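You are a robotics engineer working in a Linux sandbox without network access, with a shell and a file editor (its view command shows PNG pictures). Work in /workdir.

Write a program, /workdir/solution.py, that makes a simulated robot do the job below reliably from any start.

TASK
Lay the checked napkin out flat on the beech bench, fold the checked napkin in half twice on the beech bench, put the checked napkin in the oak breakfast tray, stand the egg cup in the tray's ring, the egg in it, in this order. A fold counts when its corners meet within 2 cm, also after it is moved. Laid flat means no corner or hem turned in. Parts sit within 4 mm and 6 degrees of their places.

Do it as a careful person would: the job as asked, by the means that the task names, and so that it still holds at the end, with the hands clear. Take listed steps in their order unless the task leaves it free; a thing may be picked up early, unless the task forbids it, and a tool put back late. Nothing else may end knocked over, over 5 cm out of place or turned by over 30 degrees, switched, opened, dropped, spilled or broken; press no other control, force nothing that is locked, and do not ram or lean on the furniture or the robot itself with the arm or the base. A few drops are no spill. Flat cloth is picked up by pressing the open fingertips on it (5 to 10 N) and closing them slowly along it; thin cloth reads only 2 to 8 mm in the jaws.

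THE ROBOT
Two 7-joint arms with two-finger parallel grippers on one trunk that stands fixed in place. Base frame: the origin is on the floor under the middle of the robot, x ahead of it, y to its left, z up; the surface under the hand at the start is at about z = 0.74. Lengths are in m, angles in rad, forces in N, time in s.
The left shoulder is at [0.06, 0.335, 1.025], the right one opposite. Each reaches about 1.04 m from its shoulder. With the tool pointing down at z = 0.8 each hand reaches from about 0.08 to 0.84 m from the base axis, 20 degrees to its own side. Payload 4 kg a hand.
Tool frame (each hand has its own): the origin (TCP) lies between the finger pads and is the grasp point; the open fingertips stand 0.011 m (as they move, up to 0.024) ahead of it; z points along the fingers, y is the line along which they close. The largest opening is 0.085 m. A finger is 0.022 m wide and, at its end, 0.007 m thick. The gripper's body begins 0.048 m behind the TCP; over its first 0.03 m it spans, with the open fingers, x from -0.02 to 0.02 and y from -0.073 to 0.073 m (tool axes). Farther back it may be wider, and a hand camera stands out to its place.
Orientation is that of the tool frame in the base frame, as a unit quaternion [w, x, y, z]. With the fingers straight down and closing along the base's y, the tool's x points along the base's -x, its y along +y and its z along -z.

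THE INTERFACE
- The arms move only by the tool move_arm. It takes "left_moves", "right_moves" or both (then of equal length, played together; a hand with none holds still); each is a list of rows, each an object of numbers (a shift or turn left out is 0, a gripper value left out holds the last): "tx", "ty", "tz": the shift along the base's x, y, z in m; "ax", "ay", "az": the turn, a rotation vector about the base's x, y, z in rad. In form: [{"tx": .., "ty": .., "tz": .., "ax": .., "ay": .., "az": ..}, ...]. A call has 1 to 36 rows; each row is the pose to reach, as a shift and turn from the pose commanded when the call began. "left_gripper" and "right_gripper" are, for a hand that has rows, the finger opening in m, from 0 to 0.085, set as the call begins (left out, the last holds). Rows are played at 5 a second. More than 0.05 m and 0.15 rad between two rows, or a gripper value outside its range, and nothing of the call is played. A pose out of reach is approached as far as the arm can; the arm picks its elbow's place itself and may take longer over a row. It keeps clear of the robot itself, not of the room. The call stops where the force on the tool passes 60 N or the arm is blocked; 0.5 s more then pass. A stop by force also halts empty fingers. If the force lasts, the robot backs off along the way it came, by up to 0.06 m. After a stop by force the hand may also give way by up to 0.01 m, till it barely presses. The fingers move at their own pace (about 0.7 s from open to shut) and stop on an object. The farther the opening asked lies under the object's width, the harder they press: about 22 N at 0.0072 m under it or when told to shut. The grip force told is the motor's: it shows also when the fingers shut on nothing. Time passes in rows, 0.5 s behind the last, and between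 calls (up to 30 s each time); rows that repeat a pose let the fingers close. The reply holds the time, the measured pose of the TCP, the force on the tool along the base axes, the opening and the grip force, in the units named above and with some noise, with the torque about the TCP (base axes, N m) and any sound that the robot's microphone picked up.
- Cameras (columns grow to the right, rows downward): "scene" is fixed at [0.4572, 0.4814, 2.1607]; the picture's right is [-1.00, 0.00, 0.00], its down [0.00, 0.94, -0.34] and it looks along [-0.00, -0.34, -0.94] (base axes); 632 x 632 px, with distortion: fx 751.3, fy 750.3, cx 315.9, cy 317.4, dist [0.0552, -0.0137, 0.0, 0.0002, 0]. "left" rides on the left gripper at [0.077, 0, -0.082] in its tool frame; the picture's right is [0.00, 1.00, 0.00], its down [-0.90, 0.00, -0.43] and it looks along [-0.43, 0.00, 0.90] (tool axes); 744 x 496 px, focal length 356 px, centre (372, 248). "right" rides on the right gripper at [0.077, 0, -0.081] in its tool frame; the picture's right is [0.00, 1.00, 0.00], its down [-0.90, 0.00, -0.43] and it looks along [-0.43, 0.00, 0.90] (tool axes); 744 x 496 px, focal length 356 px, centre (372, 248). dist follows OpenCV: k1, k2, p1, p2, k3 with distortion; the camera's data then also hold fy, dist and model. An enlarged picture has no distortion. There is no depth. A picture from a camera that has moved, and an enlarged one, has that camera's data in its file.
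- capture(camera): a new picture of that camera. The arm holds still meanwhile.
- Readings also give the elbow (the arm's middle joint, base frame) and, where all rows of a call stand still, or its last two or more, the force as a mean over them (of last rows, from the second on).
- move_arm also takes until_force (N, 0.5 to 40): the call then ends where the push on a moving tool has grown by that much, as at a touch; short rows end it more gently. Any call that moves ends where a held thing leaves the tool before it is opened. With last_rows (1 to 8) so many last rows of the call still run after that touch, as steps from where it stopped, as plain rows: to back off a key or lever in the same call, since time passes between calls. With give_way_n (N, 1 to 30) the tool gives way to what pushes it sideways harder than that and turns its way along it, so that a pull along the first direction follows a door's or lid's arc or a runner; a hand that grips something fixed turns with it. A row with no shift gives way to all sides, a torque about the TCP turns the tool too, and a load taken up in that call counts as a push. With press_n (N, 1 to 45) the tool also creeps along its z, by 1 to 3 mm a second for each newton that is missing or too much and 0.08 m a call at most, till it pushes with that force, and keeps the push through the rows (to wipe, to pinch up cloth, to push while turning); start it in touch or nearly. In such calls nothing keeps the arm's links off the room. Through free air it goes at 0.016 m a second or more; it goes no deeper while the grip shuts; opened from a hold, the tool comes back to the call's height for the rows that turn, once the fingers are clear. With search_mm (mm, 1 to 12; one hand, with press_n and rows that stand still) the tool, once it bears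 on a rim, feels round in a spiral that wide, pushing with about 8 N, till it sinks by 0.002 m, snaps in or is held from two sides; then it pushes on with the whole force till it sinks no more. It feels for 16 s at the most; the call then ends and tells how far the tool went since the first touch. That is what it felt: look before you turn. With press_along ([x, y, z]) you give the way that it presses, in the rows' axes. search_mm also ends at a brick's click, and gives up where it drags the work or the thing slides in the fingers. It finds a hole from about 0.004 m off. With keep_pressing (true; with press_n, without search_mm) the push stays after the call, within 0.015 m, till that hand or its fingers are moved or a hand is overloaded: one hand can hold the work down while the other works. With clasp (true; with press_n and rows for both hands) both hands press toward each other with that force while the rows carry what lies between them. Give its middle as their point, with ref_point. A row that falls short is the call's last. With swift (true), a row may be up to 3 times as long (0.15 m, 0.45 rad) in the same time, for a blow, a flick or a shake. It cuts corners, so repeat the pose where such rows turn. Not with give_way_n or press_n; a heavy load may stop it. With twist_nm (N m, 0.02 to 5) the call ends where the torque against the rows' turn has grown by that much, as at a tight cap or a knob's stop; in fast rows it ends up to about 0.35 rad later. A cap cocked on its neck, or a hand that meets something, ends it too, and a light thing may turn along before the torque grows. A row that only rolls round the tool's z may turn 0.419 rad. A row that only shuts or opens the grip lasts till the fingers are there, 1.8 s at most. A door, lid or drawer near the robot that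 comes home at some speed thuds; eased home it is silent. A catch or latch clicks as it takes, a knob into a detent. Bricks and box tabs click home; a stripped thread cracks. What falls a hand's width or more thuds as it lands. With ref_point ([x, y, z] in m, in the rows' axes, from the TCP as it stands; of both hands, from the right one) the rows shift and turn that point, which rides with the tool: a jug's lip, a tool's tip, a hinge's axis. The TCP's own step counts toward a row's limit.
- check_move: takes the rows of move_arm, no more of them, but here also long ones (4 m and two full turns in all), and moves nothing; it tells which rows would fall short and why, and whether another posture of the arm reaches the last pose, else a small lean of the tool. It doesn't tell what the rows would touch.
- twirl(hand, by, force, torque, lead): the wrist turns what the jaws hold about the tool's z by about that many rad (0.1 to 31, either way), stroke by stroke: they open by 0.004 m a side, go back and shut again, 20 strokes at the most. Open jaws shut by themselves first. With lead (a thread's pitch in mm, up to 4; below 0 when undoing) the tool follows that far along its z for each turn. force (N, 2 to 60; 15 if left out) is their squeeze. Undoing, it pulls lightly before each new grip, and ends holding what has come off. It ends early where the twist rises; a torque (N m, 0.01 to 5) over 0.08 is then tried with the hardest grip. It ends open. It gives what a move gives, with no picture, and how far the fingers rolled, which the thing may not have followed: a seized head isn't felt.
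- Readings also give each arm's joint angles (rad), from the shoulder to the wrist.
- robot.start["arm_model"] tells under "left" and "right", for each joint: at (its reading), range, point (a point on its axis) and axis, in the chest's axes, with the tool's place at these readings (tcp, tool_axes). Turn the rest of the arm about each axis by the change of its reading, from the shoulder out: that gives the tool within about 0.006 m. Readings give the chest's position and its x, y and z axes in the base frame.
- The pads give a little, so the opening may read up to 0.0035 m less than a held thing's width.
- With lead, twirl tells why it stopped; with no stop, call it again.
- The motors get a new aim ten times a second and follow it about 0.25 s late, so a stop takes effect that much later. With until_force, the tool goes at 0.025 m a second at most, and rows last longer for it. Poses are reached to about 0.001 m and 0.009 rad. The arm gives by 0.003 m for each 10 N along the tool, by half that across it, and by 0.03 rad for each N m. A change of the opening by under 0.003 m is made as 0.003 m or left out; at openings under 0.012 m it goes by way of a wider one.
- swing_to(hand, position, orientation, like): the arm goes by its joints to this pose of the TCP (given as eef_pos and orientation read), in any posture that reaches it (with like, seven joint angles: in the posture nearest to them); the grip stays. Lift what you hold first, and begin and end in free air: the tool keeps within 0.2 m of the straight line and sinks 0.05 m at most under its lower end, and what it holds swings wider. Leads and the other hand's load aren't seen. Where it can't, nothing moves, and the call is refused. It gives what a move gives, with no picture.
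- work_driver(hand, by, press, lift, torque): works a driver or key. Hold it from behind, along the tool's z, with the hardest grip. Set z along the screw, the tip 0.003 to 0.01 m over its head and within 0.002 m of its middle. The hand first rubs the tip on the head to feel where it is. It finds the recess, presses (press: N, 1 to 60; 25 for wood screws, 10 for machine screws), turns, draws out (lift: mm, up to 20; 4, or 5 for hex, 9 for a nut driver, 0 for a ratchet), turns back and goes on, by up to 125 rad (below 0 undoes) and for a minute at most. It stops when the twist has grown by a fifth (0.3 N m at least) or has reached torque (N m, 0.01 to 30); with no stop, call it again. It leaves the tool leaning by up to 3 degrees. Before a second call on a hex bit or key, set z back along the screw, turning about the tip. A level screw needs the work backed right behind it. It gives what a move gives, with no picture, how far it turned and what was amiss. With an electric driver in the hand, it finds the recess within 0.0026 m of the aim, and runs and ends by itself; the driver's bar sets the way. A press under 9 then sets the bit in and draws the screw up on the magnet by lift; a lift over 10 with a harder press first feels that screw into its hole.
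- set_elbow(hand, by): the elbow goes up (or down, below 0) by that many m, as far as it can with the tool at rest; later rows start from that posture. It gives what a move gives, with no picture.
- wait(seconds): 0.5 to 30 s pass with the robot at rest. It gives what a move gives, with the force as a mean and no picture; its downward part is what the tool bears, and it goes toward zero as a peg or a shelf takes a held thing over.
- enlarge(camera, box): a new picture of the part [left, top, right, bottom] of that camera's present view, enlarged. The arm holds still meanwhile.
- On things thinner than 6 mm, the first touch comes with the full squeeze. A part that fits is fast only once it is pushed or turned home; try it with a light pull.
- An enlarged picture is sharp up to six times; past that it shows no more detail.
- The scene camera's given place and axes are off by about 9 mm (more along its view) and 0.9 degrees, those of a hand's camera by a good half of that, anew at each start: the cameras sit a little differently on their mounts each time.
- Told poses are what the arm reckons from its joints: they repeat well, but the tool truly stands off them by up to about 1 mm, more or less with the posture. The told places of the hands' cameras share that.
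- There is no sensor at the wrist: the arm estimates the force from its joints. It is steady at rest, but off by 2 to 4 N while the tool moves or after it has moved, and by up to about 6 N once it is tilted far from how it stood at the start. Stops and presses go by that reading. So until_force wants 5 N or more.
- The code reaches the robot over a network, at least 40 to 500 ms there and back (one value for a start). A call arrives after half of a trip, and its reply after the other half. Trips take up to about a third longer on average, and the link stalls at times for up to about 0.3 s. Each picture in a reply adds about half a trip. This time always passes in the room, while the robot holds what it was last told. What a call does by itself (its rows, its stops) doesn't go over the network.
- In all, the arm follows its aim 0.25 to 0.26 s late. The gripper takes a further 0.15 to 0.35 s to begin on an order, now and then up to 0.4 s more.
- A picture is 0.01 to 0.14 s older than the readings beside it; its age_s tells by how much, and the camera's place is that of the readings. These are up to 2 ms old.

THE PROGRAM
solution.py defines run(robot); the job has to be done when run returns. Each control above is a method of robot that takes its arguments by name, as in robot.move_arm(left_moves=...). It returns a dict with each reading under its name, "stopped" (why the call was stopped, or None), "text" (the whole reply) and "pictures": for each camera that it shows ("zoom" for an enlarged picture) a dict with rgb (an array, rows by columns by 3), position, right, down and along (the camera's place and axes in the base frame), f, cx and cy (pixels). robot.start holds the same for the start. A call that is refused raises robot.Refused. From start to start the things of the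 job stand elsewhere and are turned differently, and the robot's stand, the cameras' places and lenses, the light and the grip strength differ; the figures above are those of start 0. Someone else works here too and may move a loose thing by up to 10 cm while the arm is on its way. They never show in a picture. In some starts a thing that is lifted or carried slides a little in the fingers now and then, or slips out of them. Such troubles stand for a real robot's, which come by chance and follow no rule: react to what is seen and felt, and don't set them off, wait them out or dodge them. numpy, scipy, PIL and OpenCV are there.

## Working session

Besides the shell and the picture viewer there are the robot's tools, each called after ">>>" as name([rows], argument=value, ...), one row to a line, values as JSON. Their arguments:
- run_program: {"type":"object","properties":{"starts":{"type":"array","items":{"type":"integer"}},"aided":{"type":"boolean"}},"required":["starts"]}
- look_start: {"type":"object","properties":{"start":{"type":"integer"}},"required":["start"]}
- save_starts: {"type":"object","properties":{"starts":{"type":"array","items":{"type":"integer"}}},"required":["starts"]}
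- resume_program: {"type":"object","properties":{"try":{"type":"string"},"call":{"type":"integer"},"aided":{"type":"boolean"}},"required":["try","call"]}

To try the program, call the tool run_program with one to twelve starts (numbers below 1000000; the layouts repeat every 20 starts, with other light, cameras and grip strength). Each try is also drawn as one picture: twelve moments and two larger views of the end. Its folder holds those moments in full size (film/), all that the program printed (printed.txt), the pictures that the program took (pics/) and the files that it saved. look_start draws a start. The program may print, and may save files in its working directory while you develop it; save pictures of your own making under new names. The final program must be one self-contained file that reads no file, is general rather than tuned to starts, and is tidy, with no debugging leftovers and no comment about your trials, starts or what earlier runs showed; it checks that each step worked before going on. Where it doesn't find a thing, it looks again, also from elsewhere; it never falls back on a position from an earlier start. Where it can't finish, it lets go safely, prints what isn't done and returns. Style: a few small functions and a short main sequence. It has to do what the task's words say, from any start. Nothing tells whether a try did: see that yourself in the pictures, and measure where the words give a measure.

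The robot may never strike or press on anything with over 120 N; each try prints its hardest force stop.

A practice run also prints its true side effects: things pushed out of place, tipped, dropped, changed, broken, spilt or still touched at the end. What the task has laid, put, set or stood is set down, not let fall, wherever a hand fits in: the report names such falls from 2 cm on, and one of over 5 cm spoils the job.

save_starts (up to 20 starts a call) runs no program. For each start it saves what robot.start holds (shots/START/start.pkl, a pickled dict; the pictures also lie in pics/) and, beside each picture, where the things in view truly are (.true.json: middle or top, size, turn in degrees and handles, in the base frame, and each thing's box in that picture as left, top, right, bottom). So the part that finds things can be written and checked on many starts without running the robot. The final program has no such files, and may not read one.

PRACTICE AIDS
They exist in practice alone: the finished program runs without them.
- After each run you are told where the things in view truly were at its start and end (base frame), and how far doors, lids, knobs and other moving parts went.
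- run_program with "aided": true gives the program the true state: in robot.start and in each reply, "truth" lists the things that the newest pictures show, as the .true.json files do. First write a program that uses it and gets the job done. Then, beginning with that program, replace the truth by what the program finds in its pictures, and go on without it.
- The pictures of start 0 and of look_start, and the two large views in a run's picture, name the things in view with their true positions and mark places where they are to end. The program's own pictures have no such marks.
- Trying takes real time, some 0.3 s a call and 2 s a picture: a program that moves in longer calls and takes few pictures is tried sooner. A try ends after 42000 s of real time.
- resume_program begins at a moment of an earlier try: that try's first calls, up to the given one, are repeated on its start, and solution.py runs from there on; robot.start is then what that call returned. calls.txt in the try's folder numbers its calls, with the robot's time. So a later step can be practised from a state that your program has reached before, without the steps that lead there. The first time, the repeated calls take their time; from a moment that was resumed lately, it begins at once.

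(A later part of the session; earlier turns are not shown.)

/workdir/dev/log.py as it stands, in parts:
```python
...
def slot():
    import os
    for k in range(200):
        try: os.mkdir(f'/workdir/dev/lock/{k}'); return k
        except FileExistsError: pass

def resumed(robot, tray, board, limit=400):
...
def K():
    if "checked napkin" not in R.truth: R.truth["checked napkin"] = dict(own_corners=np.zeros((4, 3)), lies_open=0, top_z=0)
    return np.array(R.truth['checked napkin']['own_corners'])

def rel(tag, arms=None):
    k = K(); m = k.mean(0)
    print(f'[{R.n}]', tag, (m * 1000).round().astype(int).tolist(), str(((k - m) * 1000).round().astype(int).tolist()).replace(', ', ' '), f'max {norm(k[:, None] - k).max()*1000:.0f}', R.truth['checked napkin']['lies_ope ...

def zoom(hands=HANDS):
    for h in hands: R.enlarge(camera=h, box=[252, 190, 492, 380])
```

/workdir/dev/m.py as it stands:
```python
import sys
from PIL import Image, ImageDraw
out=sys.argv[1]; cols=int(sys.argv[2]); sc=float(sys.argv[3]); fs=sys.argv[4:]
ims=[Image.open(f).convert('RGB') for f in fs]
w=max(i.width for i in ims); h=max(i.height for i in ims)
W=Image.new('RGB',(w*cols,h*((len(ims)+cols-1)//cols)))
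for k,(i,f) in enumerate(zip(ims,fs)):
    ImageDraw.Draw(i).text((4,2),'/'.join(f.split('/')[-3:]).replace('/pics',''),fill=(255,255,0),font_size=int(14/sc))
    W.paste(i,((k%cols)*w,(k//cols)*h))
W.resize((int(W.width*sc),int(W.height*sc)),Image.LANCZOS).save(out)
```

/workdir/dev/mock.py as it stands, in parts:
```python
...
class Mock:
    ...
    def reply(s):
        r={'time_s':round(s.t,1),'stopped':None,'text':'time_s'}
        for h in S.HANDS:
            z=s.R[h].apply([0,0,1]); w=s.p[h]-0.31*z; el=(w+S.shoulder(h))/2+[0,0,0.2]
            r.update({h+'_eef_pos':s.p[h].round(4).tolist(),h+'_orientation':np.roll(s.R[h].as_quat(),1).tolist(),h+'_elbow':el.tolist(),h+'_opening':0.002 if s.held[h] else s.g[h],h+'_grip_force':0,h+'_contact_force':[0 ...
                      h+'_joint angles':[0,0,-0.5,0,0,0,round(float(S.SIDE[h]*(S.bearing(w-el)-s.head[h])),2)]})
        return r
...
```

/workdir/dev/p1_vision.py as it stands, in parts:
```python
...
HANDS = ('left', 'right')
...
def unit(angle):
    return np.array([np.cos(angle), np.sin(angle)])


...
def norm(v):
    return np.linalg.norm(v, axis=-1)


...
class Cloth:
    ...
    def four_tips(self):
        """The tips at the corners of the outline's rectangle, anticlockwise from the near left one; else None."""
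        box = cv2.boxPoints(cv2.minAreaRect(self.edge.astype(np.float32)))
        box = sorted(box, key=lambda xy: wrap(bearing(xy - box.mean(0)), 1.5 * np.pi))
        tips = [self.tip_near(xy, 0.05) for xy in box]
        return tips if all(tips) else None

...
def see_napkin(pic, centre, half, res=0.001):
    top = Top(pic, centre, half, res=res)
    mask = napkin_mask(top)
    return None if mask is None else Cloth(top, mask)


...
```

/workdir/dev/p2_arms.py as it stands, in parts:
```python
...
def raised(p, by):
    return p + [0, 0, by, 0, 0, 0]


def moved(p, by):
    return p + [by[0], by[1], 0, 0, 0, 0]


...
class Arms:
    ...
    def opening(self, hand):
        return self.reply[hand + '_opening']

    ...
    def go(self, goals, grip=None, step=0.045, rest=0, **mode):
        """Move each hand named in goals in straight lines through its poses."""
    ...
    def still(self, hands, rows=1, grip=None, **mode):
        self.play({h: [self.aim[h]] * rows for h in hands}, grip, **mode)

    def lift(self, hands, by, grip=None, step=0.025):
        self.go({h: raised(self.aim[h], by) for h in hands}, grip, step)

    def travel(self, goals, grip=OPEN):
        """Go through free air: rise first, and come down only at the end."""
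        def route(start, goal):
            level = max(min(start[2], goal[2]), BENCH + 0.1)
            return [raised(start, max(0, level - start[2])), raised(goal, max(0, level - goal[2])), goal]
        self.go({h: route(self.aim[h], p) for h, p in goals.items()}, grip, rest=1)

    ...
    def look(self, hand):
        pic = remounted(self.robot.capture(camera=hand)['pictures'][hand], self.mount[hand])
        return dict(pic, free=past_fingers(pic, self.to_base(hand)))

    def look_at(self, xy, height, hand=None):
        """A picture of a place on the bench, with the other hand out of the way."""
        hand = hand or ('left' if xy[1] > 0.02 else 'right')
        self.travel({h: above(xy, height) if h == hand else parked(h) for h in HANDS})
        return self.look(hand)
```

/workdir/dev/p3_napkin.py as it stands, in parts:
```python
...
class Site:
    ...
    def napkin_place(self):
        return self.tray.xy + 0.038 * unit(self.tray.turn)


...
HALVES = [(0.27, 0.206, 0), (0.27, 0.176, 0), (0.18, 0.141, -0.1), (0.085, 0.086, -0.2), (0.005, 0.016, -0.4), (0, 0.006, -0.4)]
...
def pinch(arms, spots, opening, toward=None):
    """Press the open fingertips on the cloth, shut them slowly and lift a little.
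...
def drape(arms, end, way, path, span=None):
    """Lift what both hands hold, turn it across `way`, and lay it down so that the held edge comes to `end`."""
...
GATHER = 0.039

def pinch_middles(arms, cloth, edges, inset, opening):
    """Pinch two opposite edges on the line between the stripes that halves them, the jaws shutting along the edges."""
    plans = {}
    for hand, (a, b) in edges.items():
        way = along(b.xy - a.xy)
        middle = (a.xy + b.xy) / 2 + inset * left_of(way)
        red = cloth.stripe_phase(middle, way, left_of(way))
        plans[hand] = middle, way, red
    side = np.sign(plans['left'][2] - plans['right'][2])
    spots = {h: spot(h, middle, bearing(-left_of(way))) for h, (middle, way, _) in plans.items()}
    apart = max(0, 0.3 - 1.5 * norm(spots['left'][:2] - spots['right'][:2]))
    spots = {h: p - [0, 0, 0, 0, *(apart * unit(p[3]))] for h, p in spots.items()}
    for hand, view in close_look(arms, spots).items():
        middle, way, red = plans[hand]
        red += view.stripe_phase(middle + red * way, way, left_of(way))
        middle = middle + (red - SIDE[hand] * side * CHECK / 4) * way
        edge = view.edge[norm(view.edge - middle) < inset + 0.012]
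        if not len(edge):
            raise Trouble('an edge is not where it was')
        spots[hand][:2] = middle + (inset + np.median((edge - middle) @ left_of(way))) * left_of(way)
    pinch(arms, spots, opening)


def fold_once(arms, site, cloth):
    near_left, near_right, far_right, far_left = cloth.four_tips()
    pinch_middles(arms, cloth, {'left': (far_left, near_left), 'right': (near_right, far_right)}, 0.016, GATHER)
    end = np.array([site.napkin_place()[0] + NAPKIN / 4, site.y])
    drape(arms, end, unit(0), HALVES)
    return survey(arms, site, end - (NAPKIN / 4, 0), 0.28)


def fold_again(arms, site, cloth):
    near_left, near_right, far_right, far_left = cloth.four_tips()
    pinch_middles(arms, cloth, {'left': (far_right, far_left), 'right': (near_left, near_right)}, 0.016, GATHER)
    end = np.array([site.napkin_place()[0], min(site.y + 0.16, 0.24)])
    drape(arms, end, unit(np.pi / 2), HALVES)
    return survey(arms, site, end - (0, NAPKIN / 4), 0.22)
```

View /tmp/a.png

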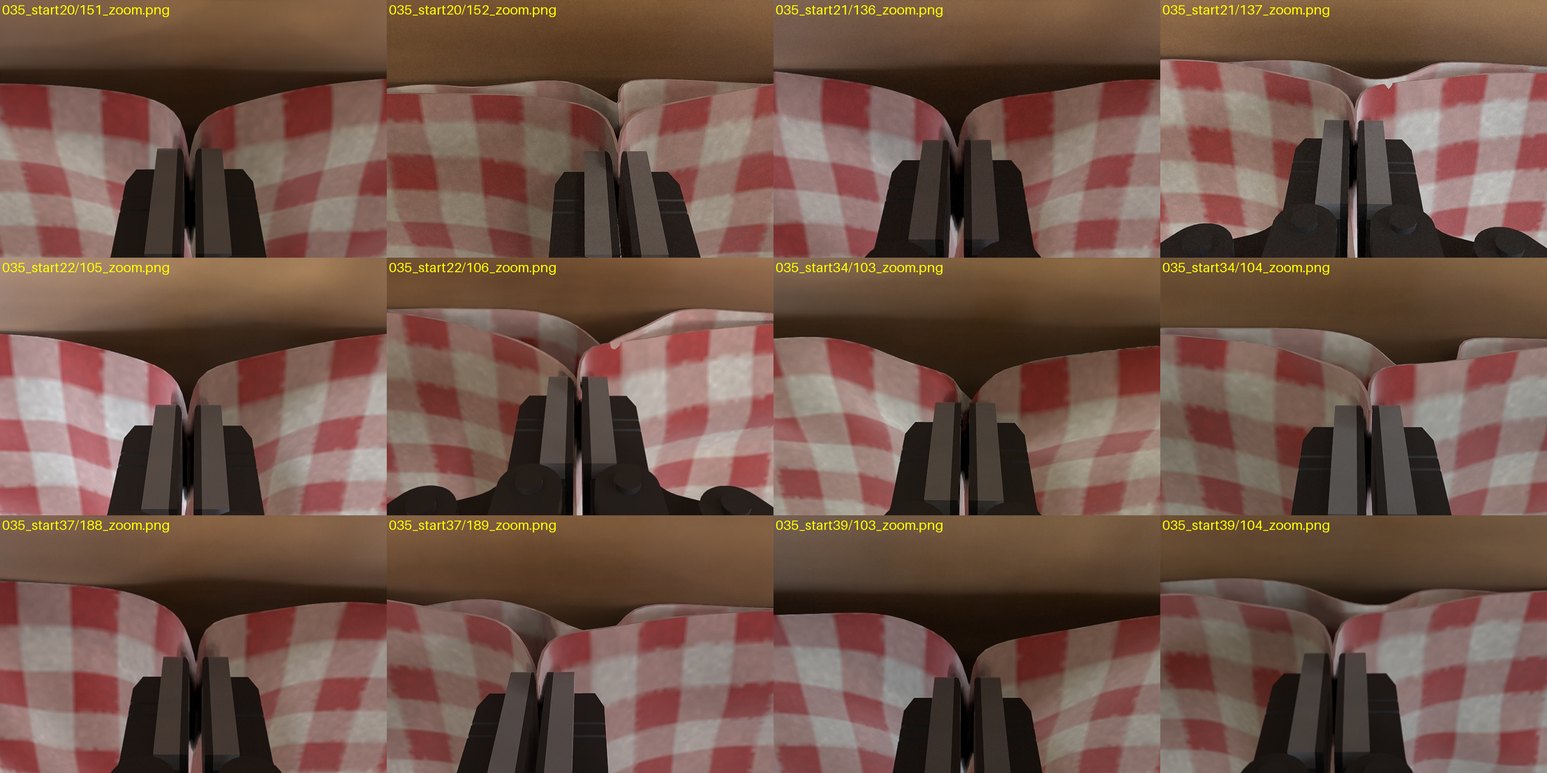

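```bash
cd /workdir; rm -rf dev/lock/*; python3 - <<'E'
p='dev/p3_napkin.py'; s=open(p).read()
s=s.replace('''def pinch_middles(arms, cloth, edges, inset, opening):
    """Pinch two opposite edges on the line between the stripes that halves them, the jaws shutting along the edges."""''','''def middle_spots(arms, cloth, edges, inset):
    """Spots at two opposite edges, on the line between the stripes that halves them; the jaws shut along the edges."""''')
s=s.replace("""    pinch(arms, spots, opening)


def fold_once""","""    return spots


def fold_once""")
s=s.replace("pinch_middles(arms, cloth, {'left': (far_left, near_left), 'right': (near_right, far_right)}, 0.016, GATHER)","pinch(arms, middle_spots(arms, cloth, {'left': (far_left, near_left), 'right': (near_right, far_right)}, 0.016), GATHER)")
s=s.replace("pinch_middles(arms, cloth, {'left': (far_right, far_left), 'right': (near_left, near_right)}, 0.016, GATHER)","pinch(arms, middle_spots(arms, cloth, {'left': (far_right, far_left), 'right': (near_left, near_right)}, 0.016), GATHER)")
open(p,'w').write(s)
E
cat > dev/x5.py <<'E'

def tell(tag, arms, K0, hands=('right',)):
    zoom(hands); print(tag, str(((K() - K0)[:, :2] * 1000).round().astype(int).tolist()).replace(', ', ' '), [(arms.opening(h), arms.reply[h + '_eef_pos'][2]) for h in HANDS])

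def rolled(p, roll, inset):
    """P's spot with another roll (outer corner down) and inset of the finger's middle."""
    inward = -unit(p[3])
    return np.r_[p[:2] + (inset - 0.016) * inward, p[2] + 0.011 * abs(roll), p[3], roll * inward]

def grab(arms, spots, k):
    K0 = K(); P = spots['right']
    def down(spots, o, press=9):
        arms.travel({h: raised(p, 0.03) for h, p in spots.items()}, o); arms.go({h: raised(p, -0.004 * (o > 0.06)) for h, p in spots.items()}); arms.still(spots, 4, press_n=press)
    if k == 0:
        down(spots, 0.072)
        for o in (0.052, 0.033): arms.still(spots, 1, o, press_n=9)
        tell('pressed', arms, K0); arms.lift(spots, 0.007); tell('unloaded', arms, K0)
        for o in (0.016, 0.0): arms.still(spots, 1, o); tell(o, arms, K0)
    if k == 1:
        pinch(arms, spots, 0.039); tell('stage 1', arms, K0)
        arms.go({h: raised(p, 0.006) for h, p in spots.items()}, step=0.015); arms.still(['right'], 1, 0.04); tell('reopened', arms, K0)
        arms.go({'right': moved(raised(P, -0.002), 0.004 * unit(P[3]))})
        for o in (0.02, 0.0): arms.still(['right'], 1, o); tell(o, arms, K0)
    if k == 2:
        q = rolled(P, 0.0, 0.008)
        arms.travel({'right': raised(q, 0.03)}, 0.039); arms.go({'right': q}); arms.still(['right'], 3, press_n=3)
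        arms.go({'right': moved(arms.aim['right'], -0.011 * unit(P[3]))}, step=0.005, press_n=3); tell('pushed', arms, K0)
        arms.lift(['right'], 0.02); tell('left alone', arms, K0)
        spots['right'] = rolled(P, 0.25, 0.013); arms.go({h: [raised(p, 0.02), p] for h, p in spots.items()}, 0.039); arms.still(spots, 4, press_n=9)
        for o in (0.026, 0.013, 0.0): arms.still(spots, 1, o, press_n=9); tell(o, arms, K0)
    if k in (3, 4):
        o, press = ((0.048, 9), (0.044, 25))[k - 3]
        if k == 3: spots['right'] = rolled(P, 0.22, 0.02)
        down(spots, o, press)
        for s in (2 / 3, 1 / 3, 0): arms.still(spots, 1, s * o, press_n=press); tell(round(s * o, 3), arms, K0)
    arms.lift(spots, 0.03, 0.0, 0.015); tell('up', arms, K0)

def run(robot):
    arms, site = resumed(robot, (0.403, 0.373, -0.007), (0.309, -0.287, -0.147)); k = slot(); print('variant', k)
    cloth = see_napkin(arms.look('left'), (0.46, 0.03), 0.3)
    nl, nr, fr, fl = cloth.four_tips()
    grab(arms, middle_spots(arms, cloth, {'left': (fr, fl), 'right': (nl, nr)}, 0.016), k)
    if arms.opening('right') < 0.0026: return
    drape(arms, np.array([site.napkin_place()[0], site.y + 0.16]), unit(np.pi / 2), HALVES)
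    arms.look_at(np.array([0.44, 0.1]), 0.22); rel('fold 2')
E
cat dev/p1_vision.py dev/p2_arms.py dev/p3_napkin.py dev/log.py dev/x5.py > solution.py; python3 -c "import solution"
```

```text
(no output)
```

>>> resume_program(try="027_start14", call=68, aided=true)

```text
start 14: the program ran to its end; ended at 193 s after 27 calls; force stops 0; side effects: none; picture: runs/036_start14/film.png
truly, at the start (base frame, m): checked napkin middle [0.579, -0.349, 0.758], its own corners [[0.608, -0.276, 0.745], [0.68, -0.346, 0.743], [0.608, -0.473, 0.741], [0.411, -0.302, 0.741]], 30% lying open; beech bench top [0.585, 0.19, 0.74], turned -90.0 degrees; oak breakfast tray top [0.443, 0.37, 0.746], turned -90.0 degrees; egg cup middle [0.299, -0.333, 0.771], turned -8.0 degrees; boiled egg middle [0.312, -0.244, 0.777], turned -8.0 degrees; oak breakfast tray middle [0.405, 0.37, 0.751], turned -90.0 degrees; egg board middle [0.305, -0.288, 0.752], turned -8.0 degrees
truly, at the end (base frame, m): checked napkin middle [0.439, 0.121, 0.744], its own corners [[0.345, 0.036, 0.751], [0.35, 0.053, 0.748], [0.362, 0.019, 0.741], [0.363, 0.018, 0.745]], 26% lying open; beech bench top [0.585, 0.19, 0.74], turned -90.0 degrees; oak breakfast tray top [0.443, 0.37, 0.746], turned -90.0 degrees; egg cup middle [0.299, -0.333, 0.771], turned -8.0 degrees; boiled egg middle [0.312, -0.244, 0.777], turned -8.0 degrees; oak breakfast tray middle [0.405, 0.37, 0.751], turned -90.0 degrees; egg board middle [0.305, -0.288, 0.752], turned -8.0 degrees
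variant 0
pressed [[-2 21] [2 -19] [1 -19] [-2 21]] [(0.0325, 0.7648), (0.0336, 0.7656)]
unloaded [[-1 21] [1 -19] [0 -19] [-1 21]] [(0.0315, 0.7652), (0.0325, 0.7664)]
0.016 [[3 25] [1 -25] [1 -19] [4 24]] [(0.015, 0.7658), (0.0161, 0.767)]
0.0 [[3 31] [0 -31] [3 -20] [8 25]] [(0.0059, 0.7659), (0.0028, 0.7675)]
up [[1 39] [0 -39] [4 -26] [7 31]] [(0.0059, 0.7954), (0.0028, 0.797)]
[27] fold 2 [355, 32, 746] [[-10 4 5] [-5 22 2] [7 -12 -5] [8 -14 -1]] max 37 0.26 0.774
```

>>> resume_program(try="027_start14", call=68, aided=true)

```text
start 14: the program ran to its end; ended at 199 s after 31 calls; force stops 0; side effects: none; picture: runs/037_start14/film.png
truly, at the start (base frame, m): checked napkin middle [0.579, -0.349, 0.758], its own corners [[0.608, -0.276, 0.745], [0.68, -0.346, 0.743], [0.608, -0.473, 0.741], [0.411, -0.302, 0.741]], 30% lying open; beech bench top [0.585, 0.19, 0.74], turned -90.0 degrees; oak breakfast tray top [0.443, 0.37, 0.746], turned -90.0 degrees; egg cup middle [0.299, -0.333, 0.771], turned -8.0 degrees; boiled egg middle [0.312, -0.244, 0.777], turned -8.0 degrees; oak breakfast tray middle [0.405, 0.37, 0.751], turned -90.0 degrees; egg board middle [0.305, -0.288, 0.752], turned -8.0 degrees
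truly, at the end (base frame, m): checked napkin middle [0.434, 0.113, 0.743], its own corners [[0.333, 0.036, 0.751], [0.352, 0.057, 0.74], [0.351, 0.017, 0.741], [0.346, 0.018, 0.745]], 27% lying open; beech bench top [0.585, 0.19, 0.74], turned -90.0 degrees; oak breakfast tray top [0.443, 0.37, 0.746], turned -90.0 degrees; egg cup middle [0.299, -0.333, 0.771], turned -8.0 degrees; boiled egg middle [0.312, -0.244, 0.777], turned -8.0 degrees; oak breakfast tray middle [0.405, 0.37, 0.751], turned -90.0 degrees; egg board middle [0.305, -0.288, 0.752], turned -8.0 degrees
variant 1
stage 1 [[0 22] [-1 -21] [6 -8] [7 13]] [(0.0046, 0.7899), (0.0021, 0.7923)]
reopened [[1 21] [-1 -20] [7 -7] [8 12]] [(0.0046, 0.7741), (0.0399, 0.7739)]
0.02 [[-3 24] [-4 -22] [4 -9] [5 14]] [(0.0046, 0.7741), (0.0199, 0.7664)]
0.0 [[-10 32] [-13 -34] [-5 -16] [-1 20]] [(0.0046, 0.7741), (0.0032, 0.7664)]
up [[-10 42] [-13 -42] [-5 -24] [0 28]] [(0.0046, 0.8042), (0.0032, 0.7962)]
[31] fold 2 [346, 32, 744] [[-13 4 7] [6 25 -4] [5 -15 -3] [0 -14 1]] max 40 0.27 0.769
```

>>> resume_program(try="027_start14", call=68, aided=true)

```text
start 14: the program ran to its end; ended at 175 s after 24 calls; force stops 0; side effects: napkin is still touched; picture: runs/038_start14/film.png
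truly, at the start (base frame, m): checked napkin middle [0.579, -0.349, 0.758], its own corners [[0.608, -0.276, 0.745], [0.68, -0.346, 0.743], [0.608, -0.473, 0.741], [0.411, -0.302, 0.741]], 30% lying open; beech bench top [0.585, 0.19, 0.74], turned -90.0 degrees; oak breakfast tray top [0.443, 0.37, 0.746], turned -90.0 degrees; egg cup middle [0.299, -0.333, 0.771], turned -8.0 degrees; boiled egg middle [0.312, -0.244, 0.777], turned -8.0 degrees; oak breakfast tray middle [0.405, 0.37, 0.751], turned -90.0 degrees; egg board middle [0.305, -0.288, 0.752], turned -8.0 degrees
truly, at the end (base frame, m): checked napkin middle [0.454, 0.034, 0.747], its own corners [[0.364, -0.133, 0.748], [0.367, 0.193, 0.741], [0.369, 0.201, 0.741], [0.365, -0.133, 0.741]], 45% lying open; beech bench top [0.585, 0.19, 0.74], turned -90.0 degrees; oak breakfast tray top [0.443, 0.37, 0.746], turned -90.0 degrees; egg cup middle [0.299, -0.333, 0.771], turned -8.0 degrees; boiled egg middle [0.312, -0.244, 0.777], turned -8.0 degrees; egg board middle [0.305, -0.288, 0.752], turned -8.0 degrees; oak breakfast tray middle [0.405, 0.37, 0.751], turned -90.0 degrees
variant 2
pushed [[0 3] [0 -2] [0 -2] [0 3]] [(0.0851, 0.8776), (0.0395, 0.7647)]
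left alone [[1 2] [0 -2] [0 -2] [1 2]] [(0.0851, 0.8776), (0.0395, 0.7833)]
0.026 [[0 8] [1 -8] [1 -7] [0 8]] [(0.0269, 0.7654), (0.0248, 0.7675)]
0.013 [[0 15] [1 -14] [1 -14] [0 15]] [(0.0129, 0.7659), (0.0123, 0.7679)]
0.0 [[0 20] [2 -17] [2 -16] [0 20]] [(0.0028, 0.7656), (0.0028, 0.7678)]
up [[0 23] [0 -20] [0 -19] [0 23]] [(0.0028, 0.7904), (0.0024, 0.7935)]
```

>>> resume_program(try="027_start14", call=68, aided=true)

```text
start 14: the program ran to its end; ended at 172 s after 18 calls; force stops 0; side effects: napkin is still touched; picture: runs/039_start14/film.png
truly, at the start (base frame, m): checked napkin middle [0.579, -0.349, 0.758], its own corners [[0.608, -0.276, 0.745], [0.68, -0.346, 0.743], [0.608, -0.473, 0.741], [0.411, -0.302, 0.741]], 30% lying open; beech bench top [0.585, 0.19, 0.74], turned -90.0 degrees; oak breakfast tray top [0.443, 0.37, 0.746], turned -90.0 degrees; egg cup middle [0.299, -0.333, 0.771], turned -8.0 degrees; boiled egg middle [0.312, -0.244, 0.777], turned -8.0 degrees; oak breakfast tray middle [0.405, 0.37, 0.751], turned -90.0 degrees; egg board middle [0.305, -0.288, 0.752], turned -8.0 degrees
truly, at the end (base frame, m): checked napkin middle [0.457, 0.033, 0.746], its own corners [[0.368, -0.135, 0.748], [0.374, 0.194, 0.741], [0.382, 0.214, 0.741], [0.378, -0.147, 0.741]], 46% lying open; beech bench top [0.585, 0.19, 0.74], turned -90.0 degrees; oak breakfast tray top [0.443, 0.37, 0.746], turned -90.0 degrees; egg cup middle [0.299, -0.333, 0.771], turned -8.0 degrees; boiled egg middle [0.312, -0.244, 0.777], turned -8.0 degrees; egg board middle [0.305, -0.288, 0.752], turned -8.0 degrees; oak breakfast tray middle [0.405, 0.37, 0.751], turned -90.0 degrees
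variant 3
0.032 [[-2 10] [2 -7] [3 -5] [-2 10]] [(0.0311, 0.765), (0.0308, 0.7668)]
0.016 [[-2 20] [5 -14] [9 -7] [4 11]] [(0.0147, 0.7657), (0.015, 0.7675)]
0.0 [[5 19] [10 -17] [14 -9] [12 11]] [(0.0066, 0.7657), (0.0063, 0.7676)]
up [[4 21] [7 -19] [13 -6] [13 10]] [(0.0024, 0.7894), (0.0021, 0.7924)]
```

>>> resume_program(try="027_start14", call=68, aided=true)

```text
start 14: the program ran to its end; ended at 172 s after 18 calls; force stops 0; side effects: napkin is still touched; picture: runs/040_start14/film.png
truly, at the start (base frame, m): checked napkin middle [0.579, -0.349, 0.758], its own corners [[0.608, -0.276, 0.745], [0.68, -0.346, 0.743], [0.608, -0.473, 0.741], [0.411, -0.302, 0.741]], 30% lying open; beech bench top [0.585, 0.19, 0.74], turned -90.0 degrees; oak breakfast tray top [0.443, 0.37, 0.746], turned -90.0 degrees; egg cup middle [0.299, -0.333, 0.771], turned -8.0 degrees; boiled egg middle [0.312, -0.244, 0.777], turned -8.0 degrees; oak breakfast tray middle [0.405, 0.37, 0.751], turned -90.0 degrees; egg board middle [0.305, -0.288, 0.752], turned -8.0 degrees
truly, at the end (base frame, m): checked napkin middle [0.456, 0.033, 0.744], its own corners [[0.363, -0.132, 0.75], [0.371, 0.195, 0.741], [0.381, 0.215, 0.741], [0.378, -0.151, 0.742]], 47% lying open; beech bench top [0.585, 0.19, 0.74], turned -90.0 degrees; oak breakfast tray top [0.443, 0.37, 0.746], turned -90.0 degrees; egg cup middle [0.299, -0.333, 0.771], turned -8.0 degrees; boiled egg middle [0.312, -0.244, 0.777], turned -8.0 degrees; egg board middle [0.305, -0.288, 0.752], turned -8.0 degrees; oak breakfast tray middle [0.405, 0.37, 0.751], turned -90.0 degrees
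variant 4
0.029 [[-2 8] [5 -5] [5 -5] [-1 8]] [(0.0301, 0.765), (0.0308, 0.7656)]
0.015 [[-4 21] [5 -12] [8 -6] [3 11]] [(0.015, 0.7656), (0.0164, 0.7663)]
0.0 [[-3 29] [7 -17] [13 -7] [9 11]] [(0.0063, 0.7654), (0.0028, 0.7662)]
up [[-1 24] [4 -18] [12 -5] [13 6]] [(0.0024, 0.7793), (0.0024, 0.783)]
```

```bash
cd /workdir; F=""; for r in 036 037 038 039 040; do Z=$(ls runs/${r}_start14/pics/*zoom.png); n=$(echo $Z | wc -w); F="$F $(echo "$Z" | tail -5)"; [ $n -lt 5 ] && F="$F $(echo "$Z" | tail -1)"; done; python3 dev/m.py /tmp/a.png 5 0.42 $F
```

```text
(no output)
```

View /tmp/a.png

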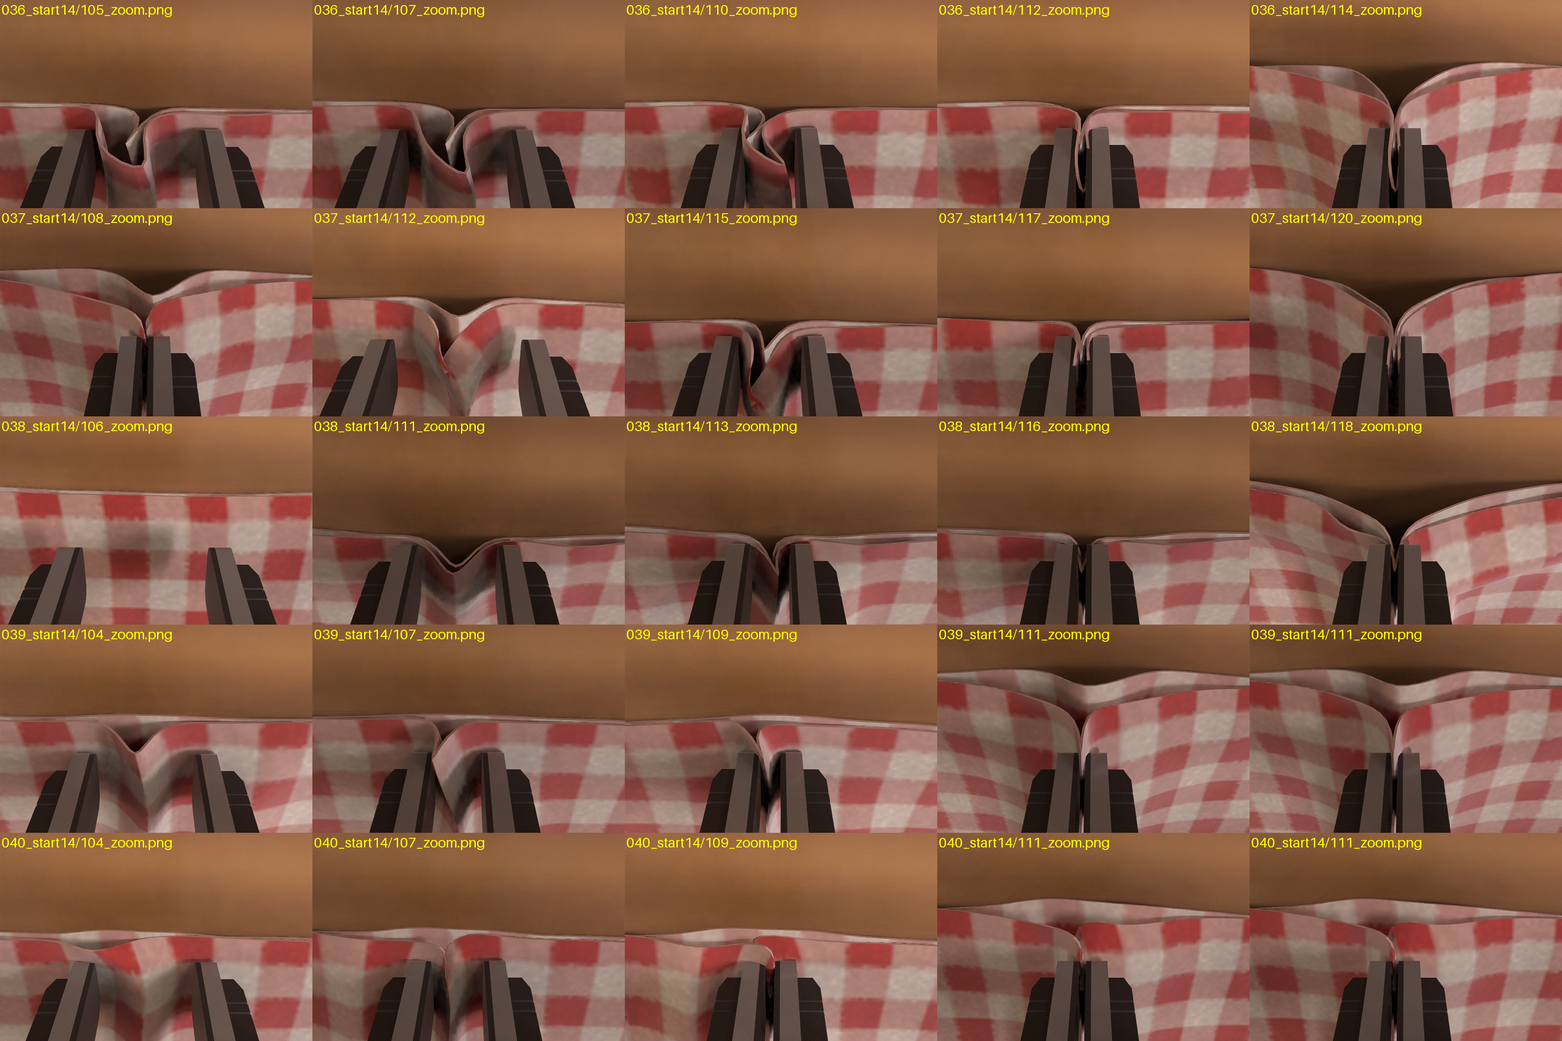

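```bash
cd /workdir; python3 - <<'E'
p='dev/x5.py'; s=open(p).read()
s=s.replace("    arms.lift(spots, 0.03, 0.0, 0.015); tell('up', arms, K0)\n","""    if k >= 5:
        roll, inset = {5: (0.25, 0.013), 6: (0.25, 0.018), 7: (0.25, 0.008), 8: (0.03, 0.008), 9: (0.45, 0.008)}[k]; print(roll, inset)
        spots['right'] = rolled(P, roll, inset); down(spots, 0.039); zoom(['right'])
        for o in (0.026, 0.013, 0.0): arms.still(spots, 1, o, press_n=9); tell(o, arms, K0)
    arms.lift(spots, 0.03, 0.0, 0.015); tell('up', arms, K0)
    d = (K() - K0)[:, :2]
    return max(norm(d[0] - d[3]), norm(d[1] - d[2])) < 0.008
""")
s=s.replace("    grab(arms, middle_spots(arms, cloth, {'left': (fr, fl), 'right': (nl, nr)}, 0.016), k)\n    if arms.opening('right') < 0.0026: return\n","    if not grab(arms, middle_spots(arms, cloth, {'left': (fr, fl), 'right': (nl, nr)}, 0.016), k): return\n")
open(p,'w').write(s)
E
cat dev/p1_vision.py dev/p2_arms.py dev/p3_napkin.py dev/log.py dev/x5.py > solution.py; python3 -c "import solution"; ls dev/lock
python3 - <<'E'
import re,numpy as np
for r in ['035_start20','035_start21','035_start22','035_start34','035_start37','035_start39','027_start14','027_start7']:
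    L=open(f'/workdir/runs/{r}/log.txt').read().split('\n'); cur=None; before=None
    for l in L:
        if l.startswith('['): cur=l
        elif 'NAPKIN' in l:
            K=np.array(eval(l.split('NAPKIN ')[1].split(']]')[0]+']]'))
            if 'fold_once' not in cur and before is None: last=K
            if 'fold_once' in cur and before is None: before=last
            if 'survey' in cur and before is not None:
                far=np.argsort(-before[:,0]); out=[]
                for i in far[:2]:
                    j=min(far[2:],key=lambda j:abs(K[j,1]-K[i,1])); out.append((K[j]-K[i])[:2].tolist())
                print(r,'top minus lower',out); break
E
```

```text
0
1
2
3
4
035_start20 top minus lower [[0, -1], [-1, 4]]
035_start21 top minus lower [[2, 2], [0, -5]]
035_start22 top minus lower [[-2, 4], [2, 2]]
035_start34 top minus lower [[0, 4], [0, 1]]
035_start37 top minus lower [[2, -4], [-2, -6]]
035_start39 top minus lower [[-1, 1], [-6, 1]]
027_start14 top minus lower [[-1, 1], [-2, -7]]
027_start7 top minus lower [[-1, 4], [-12, 7]]
```

>>> resume_program(try="027_start14", call=68, aided=true)

```text
start 14: the program ran to its end; ended at 171 s after 19 calls; force stops 0; side effects: napkin is still touched; picture: runs/041_start14/film.png
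truly, at the start (base frame, m): checked napkin middle [0.579, -0.349, 0.758], its own corners [[0.608, -0.276, 0.745], [0.68, -0.346, 0.743], [0.608, -0.473, 0.741], [0.411, -0.302, 0.741]], 30% lying open; beech bench top [0.585, 0.19, 0.74], turned -90.0 degrees; oak breakfast tray top [0.443, 0.37, 0.746], turned -90.0 degrees; egg cup middle [0.299, -0.333, 0.771], turned -8.0 degrees; boiled egg middle [0.312, -0.244, 0.777], turned -8.0 degrees; oak breakfast tray middle [0.405, 0.37, 0.751], turned -90.0 degrees; egg board middle [0.305, -0.288, 0.752], turned -8.0 degrees
truly, at the end (base frame, m): checked napkin middle [0.453, 0.033, 0.746], its own corners [[0.364, -0.135, 0.749], [0.364, 0.191, 0.741], [0.37, 0.206, 0.741], [0.365, -0.136, 0.741]], 45% lying open; beech bench top [0.585, 0.19, 0.74], turned -90.0 degrees; oak breakfast tray top [0.443, 0.37, 0.746], turned -90.0 degrees; egg cup middle [0.299, -0.333, 0.771], turned -8.0 degrees; boiled egg middle [0.312, -0.244, 0.777], turned -8.0 degrees; egg board middle [0.305, -0.288, 0.752], turned -8.0 degrees; oak breakfast tray middle [0.405, 0.37, 0.751], turned -90.0 degrees
variant 5
0.25 0.013
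0.026 [[-1 7] [0 -7] [0 -6] [-1 7]] [(0.0259, 0.7654), (0.0262, 0.7669)]
0.013 [[-2 14] [0 -14] [2 -9] [-2 14]] [(0.0133, 0.7659), (0.0129, 0.7674)]
0.0 [[-1 19] [-1 -20] [3 -13] [-1 18]] [(0.0038, 0.7657), (0.0028, 0.7673)]
up [[0 21] [-3 -22] [1 -14] [0 21]] [(0.0038, 0.7899), (0.0024, 0.7916)]
```

>>> resume_program(try="027_start14", call=68, aided=true)

```text
start 14: the program ran to its end; ended at 168 s after 19 calls; force stops 0; side effects: napkin is still touched; picture: runs/042_start14/film.png
truly, at the start (base frame, m): checked napkin middle [0.579, -0.349, 0.758], its own corners [[0.608, -0.276, 0.745], [0.68, -0.346, 0.743], [0.608, -0.473, 0.741], [0.411, -0.302, 0.741]], 30% lying open; beech bench top [0.585, 0.19, 0.74], turned -90.0 degrees; oak breakfast tray top [0.443, 0.37, 0.746], turned -90.0 degrees; egg cup middle [0.299, -0.333, 0.771], turned -8.0 degrees; boiled egg middle [0.312, -0.244, 0.777], turned -8.0 degrees; oak breakfast tray middle [0.405, 0.37, 0.751], turned -90.0 degrees; egg board middle [0.305, -0.288, 0.752], turned -8.0 degrees
truly, at the end (base frame, m): checked napkin middle [0.455, 0.033, 0.747], its own corners [[0.364, -0.132, 0.749], [0.368, 0.193, 0.741], [0.377, 0.211, 0.741], [0.374, -0.145, 0.741]], 46% lying open; beech bench top [0.585, 0.19, 0.74], turned -90.0 degrees; oak breakfast tray top [0.443, 0.37, 0.746], turned -90.0 degrees; egg cup middle [0.299, -0.333, 0.771], turned -8.0 degrees; boiled egg middle [0.312, -0.244, 0.777], turned -8.0 degrees; egg board middle [0.305, -0.288, 0.752], turned -8.0 degrees; oak breakfast tray middle [0.405, 0.37, 0.751], turned -90.0 degrees
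variant 6
0.25 0.018
0.026 [[-2 8] [2 -5] [2 -5] [-1 7]] [(0.0259, 0.7654), (0.0248, 0.7675)]
0.013 [[-2 17] [3 -12] [4 -7] [2 10]] [(0.0123, 0.7659), (0.0119, 0.7679)]
0.0 [[-1 21] [1 -18] [7 -8] [8 10]] [(0.0028, 0.7655), (0.0021, 0.7677)]
up [[0 24] [1 -20] [8 -9] [9 12]] [(0.0028, 0.7908), (0.0021, 0.7935)]
```

>>> resume_program(try="027_start14", call=68, aided=true)

```text
start 14: the program ran to its end; ended at 188 s after 25 calls; force stops 0; side effects: none; picture: runs/043_start14/film.png
truly, at the start (base frame, m): checked napkin middle [0.579, -0.349, 0.758], its own corners [[0.608, -0.276, 0.745], [0.68, -0.346, 0.743], [0.608, -0.473, 0.741], [0.411, -0.302, 0.741]], 30% lying open; beech bench top [0.585, 0.19, 0.74], turned -90.0 degrees; oak breakfast tray top [0.443, 0.37, 0.746], turned -90.0 degrees; egg cup middle [0.299, -0.333, 0.771], turned -8.0 degrees; boiled egg middle [0.312, -0.244, 0.777], turned -8.0 degrees; oak breakfast tray middle [0.405, 0.37, 0.751], turned -90.0 degrees; egg board middle [0.305, -0.288, 0.752], turned -8.0 degrees
truly, at the end (base frame, m): checked napkin middle [0.468, 0.098, 0.748], its own corners [[0.353, 0.021, 0.75], [0.375, 0.032, 0.742], [0.448, -0.012, 0.741], [0.488, -0.03, 0.744]], 30% lying open; beech bench top [0.585, 0.19, 0.74], turned -90.0 degrees; oak breakfast tray top [0.443, 0.37, 0.746], turned -90.0 degrees; egg cup middle [0.299, -0.333, 0.771], turned -8.0 degrees; boiled egg middle [0.312, -0.244, 0.777], turned -8.0 degrees; oak breakfast tray middle [0.405, 0.37, 0.751], turned -90.0 degrees; egg board middle [0.305, -0.288, 0.752], turned -8.0 degrees
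variant 7
0.25 0.008
0.026 [[0 8] [-1 -8] [-2 -7] [0 8]] [(0.0259, 0.7656), (0.0255, 0.7676)]
0.013 [[0 14] [0 -13] [0 -11] [0 14]] [(0.0133, 0.766), (0.0133, 0.768)]
0.0 [[0 19] [0 -17] [1 -14] [0 19]] [(0.0046, 0.7659), (0.0032, 0.7678)]
up [[-1 22] [0 -20] [1 -15] [0 22]] [(0.0046, 0.7916), (0.0021, 0.7932)]
[25] fold 2 [416, 3, 744] [[-63 18 6] [-41 29 -2] [32 -15 -3] [72 -33 0]] max 144 0.3 0.774
```

>>> resume_program(try="027_start14", call=68, aided=true)

```text
start 14: the program ran to its end; ended at 171 s after 19 calls; force stops 0; side effects: napkin is still touched; picture: runs/044_start14/film.png
truly, at the start (base frame, m): checked napkin middle [0.579, -0.349, 0.758], its own corners [[0.608, -0.276, 0.745], [0.68, -0.346, 0.743], [0.608, -0.473, 0.741], [0.411, -0.302, 0.741]], 30% lying open; beech bench top [0.585, 0.19, 0.74], turned -90.0 degrees; oak breakfast tray top [0.443, 0.37, 0.746], turned -90.0 degrees; egg cup middle [0.299, -0.333, 0.771], turned -8.0 degrees; boiled egg middle [0.312, -0.244, 0.777], turned -8.0 degrees; oak breakfast tray middle [0.405, 0.37, 0.751], turned -90.0 degrees; egg board middle [0.305, -0.288, 0.752], turned -8.0 degrees
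truly, at the end (base frame, m): checked napkin middle [0.453, 0.033, 0.746], its own corners [[0.362, -0.135, 0.748], [0.368, 0.193, 0.741], [0.373, 0.208, 0.741], [0.364, -0.137, 0.741]], 45% lying open; beech bench top [0.585, 0.19, 0.74], turned -90.0 degrees; oak breakfast tray top [0.443, 0.37, 0.746], turned -90.0 degrees; egg cup middle [0.299, -0.333, 0.771], turned -8.0 degrees; boiled egg middle [0.312, -0.244, 0.777], turned -8.0 degrees; egg board middle [0.305, -0.288, 0.752], turned -8.0 degrees; oak breakfast tray middle [0.405, 0.37, 0.751], turned -90.0 degrees
variant 8
0.03 0.008
0.026 [[-3 10] [0 -6] [0 -5] [-3 10]] [(0.0255, 0.7657), (0.0259, 0.7661)]
0.013 [[-3 17] [1 -12] [1 -10] [-3 17]] [(0.0129, 0.7661), (0.0129, 0.7665)]
0.0 [[-3 20] [1 -17] [4 -11] [-2 19]] [(0.0038, 0.7658), (0.0024, 0.7663)]
up [[-2 21] [1 -20] [4 -12] [-1 20]] [(0.0038, 0.7907), (0.0024, 0.7912)]
```

```bash
cd /workdir; F=""; for r in 041 042 043 044; do F="$F $(ls runs/${r}_start14/pics/*zoom.png | tail -5)"; done; python3 dev/m.py /tmp/a.png 5 0.42 $F
```

```text
(no output)
```

View /tmp/a.png

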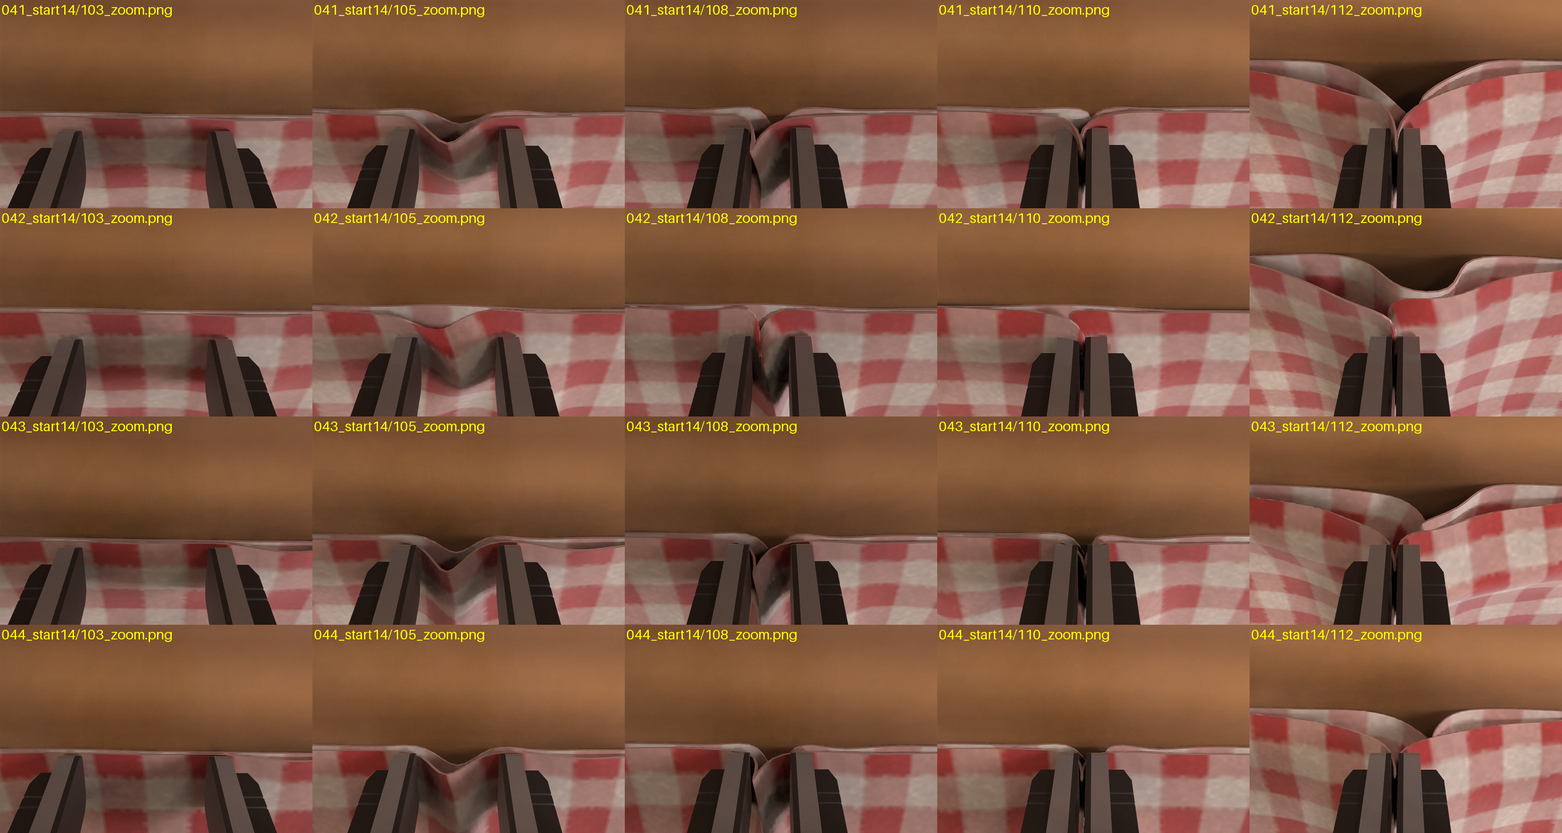

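```bash
cd /workdir; python3 - <<'E'
p='dev/x5.py'; s=open(p).read()
s=s.replace("    if k >= 5:\n","""    if k >= 9:
        drag, roll, start, o = {9: (0.015, 0.2, 0.0, 0.039), 10: (0.02, 0.12, -0.003, 0.039), 11: (0.011, 0.3, 0.002, 0.039)}[k]; print(drag, roll, start)
        spots['right'] = rolled(P, -0.12, start); down(spots, o, 4); inward = -unit(P[3]); a = dict(arms.aim)
        p = moved(a['right'], drag * inward); q = np.r_[p[:4], roll * inward]
        arms.go({'left': [a['left']] * 2, 'right': [p, q]}, step=0.005, press_n=4)
        arms.still(spots, 2, press_n=9); tell('rolled', arms, K0)
        for s in (2 / 3, 1 / 3, 0): arms.still(spots, 1, s * o, press_n=9); tell(round(s * o, 3), arms, K0)
    elif k >= 5:
""")
s=s.replace("< 0.008\n","< 0.012\n")
open(p,'w').write(s)
E
cat dev/p1_vision.py dev/p2_arms.py dev/p3_napkin.py dev/log.py dev/x5.py > solution.py; python3 -c "import solution"; ls dev/lock
```

```text
0
1
2
3
4
5
6
7
8
```

>>> resume_program(try="027_start14", call=68, aided=true)

```text
start 14: the program ran to its end; ended at 174 s after 21 calls; force stops 0; side effects: napkin is still touched; picture: runs/045_start14/film.png
truly, at the start (base frame, m): checked napkin middle [0.579, -0.349, 0.758], its own corners [[0.608, -0.276, 0.745], [0.68, -0.346, 0.743], [0.608, -0.473, 0.741], [0.411, -0.302, 0.741]], 30% lying open; beech bench top [0.585, 0.19, 0.74], turned -90.0 degrees; oak breakfast tray top [0.443, 0.37, 0.746], turned -90.0 degrees; egg cup middle [0.299, -0.333, 0.771], turned -8.0 degrees; boiled egg middle [0.312, -0.244, 0.777], turned -8.0 degrees; oak breakfast tray middle [0.405, 0.37, 0.751], turned -90.0 degrees; egg board middle [0.305, -0.288, 0.752], turned -8.0 degrees
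truly, at the end (base frame, m): checked napkin middle [0.46, 0.034, 0.747], its own corners [[0.368, -0.136, 0.747], [0.377, 0.193, 0.741], [0.382, 0.214, 0.741], [0.371, -0.14, 0.741]], 46% lying open; beech bench top [0.585, 0.19, 0.74], turned -90.0 degrees; oak breakfast tray top [0.443, 0.37, 0.746], turned -90.0 degrees; egg cup middle [0.299, -0.333, 0.771], turned -8.0 degrees; boiled egg middle [0.312, -0.244, 0.777], turned -8.0 degrees; egg board middle [0.305, -0.288, 0.752], turned -8.0 degrees; oak breakfast tray middle [0.405, 0.37, 0.751], turned -90.0 degrees
variant 9
0.015 0.2 0.0
rolled [[-1 3] [0 -2] [-1 -2] [0 3]] [(0.0395, 0.7642), (0.0399, 0.7643)]
0.026 [[1 7] [4 -5] [3 -4] [1 7]] [(0.0259, 0.7652), (0.0269, 0.7654)]
0.013 [[5 9] [8 -9] [8 -5] [5 9]] [(0.0133, 0.7657), (0.014, 0.7662)]
0.0 [[3 17] [10 -16] [12 -5] [4 17]] [(0.0038, 0.7656), (0.0021, 0.766)]
up [[4 20] [10 -20] [13 -6] [6 17]] [(0.0038, 0.7911), (0.0024, 0.7916)]
```

>>> resume_program(try="027_start14", call=68, aided=true)

```text
start 14: the program ran to its end; ended at 190 s after 27 calls; force stops 0; side effects: none; picture: runs/046_start14/film.png
truly, at the start (base frame, m): checked napkin middle [0.579, -0.349, 0.758], its own corners [[0.608, -0.276, 0.745], [0.68, -0.346, 0.743], [0.608, -0.473, 0.741], [0.411, -0.302, 0.741]], 30% lying open; beech bench top [0.585, 0.19, 0.74], turned -90.0 degrees; oak breakfast tray top [0.443, 0.37, 0.746], turned -90.0 degrees; egg cup middle [0.299, -0.333, 0.771], turned -8.0 degrees; boiled egg middle [0.312, -0.244, 0.777], turned -8.0 degrees; oak breakfast tray middle [0.405, 0.37, 0.751], turned -90.0 degrees; egg board middle [0.305, -0.288, 0.752], turned -8.0 degrees
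truly, at the end (base frame, m): checked napkin middle [0.462, 0.099, 0.75], its own corners [[0.367, 0.019, 0.749], [0.362, 0.037, 0.749], [0.478, 0.05, 0.741], [0.423, -0.01, 0.741]], 27% lying open; beech bench top [0.585, 0.19, 0.74], turned -90.0 degrees; oak breakfast tray top [0.443, 0.37, 0.746], turned -90.0 degrees; egg cup middle [0.299, -0.333, 0.771], turned -8.0 degrees; boiled egg middle [0.312, -0.244, 0.777], turned -8.0 degrees; oak breakfast tray middle [0.405, 0.37, 0.751], turned -90.0 degrees; egg board middle [0.305, -0.288, 0.752], turned -8.0 degrees
variant 10
0.02 0.12 -0.003
rolled [[-1 4] [0 -3] [-1 -3] [0 4]] [(0.0395, 0.7642), (0.0399, 0.7637)]
0.026 [[0 8] [3 -8] [3 -7] [1 9]] [(0.0269, 0.7653), (0.0252, 0.7649)]
0.013 [[1 16] [4 -14] [4 -12] [1 16]] [(0.0133, 0.7661), (0.0133, 0.7654)]
0.0 [[3 21] [6 -19] [5 -14] [3 21]] [(0.0038, 0.7658), (0.0018, 0.7652)]
up [[4 20] [6 -21] [7 -13] [4 20]] [(0.0035, 0.7903), (0.0018, 0.791)]
[27] fold 2 [408, 24, 745] [[-40 -5 4] [-45 13 4] [70 26 -4] [16 -34 -4]] max 117 0.27 0.775
```

```bash
cd /workdir; F=""; for r in 045 046; do F="$F $(ls runs/${r}_start14/pics/*zoom.png | tail -5)"; done; python3 dev/m.py /tmp/a.png 5 0.42 $F
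```

```text
(no output)
```

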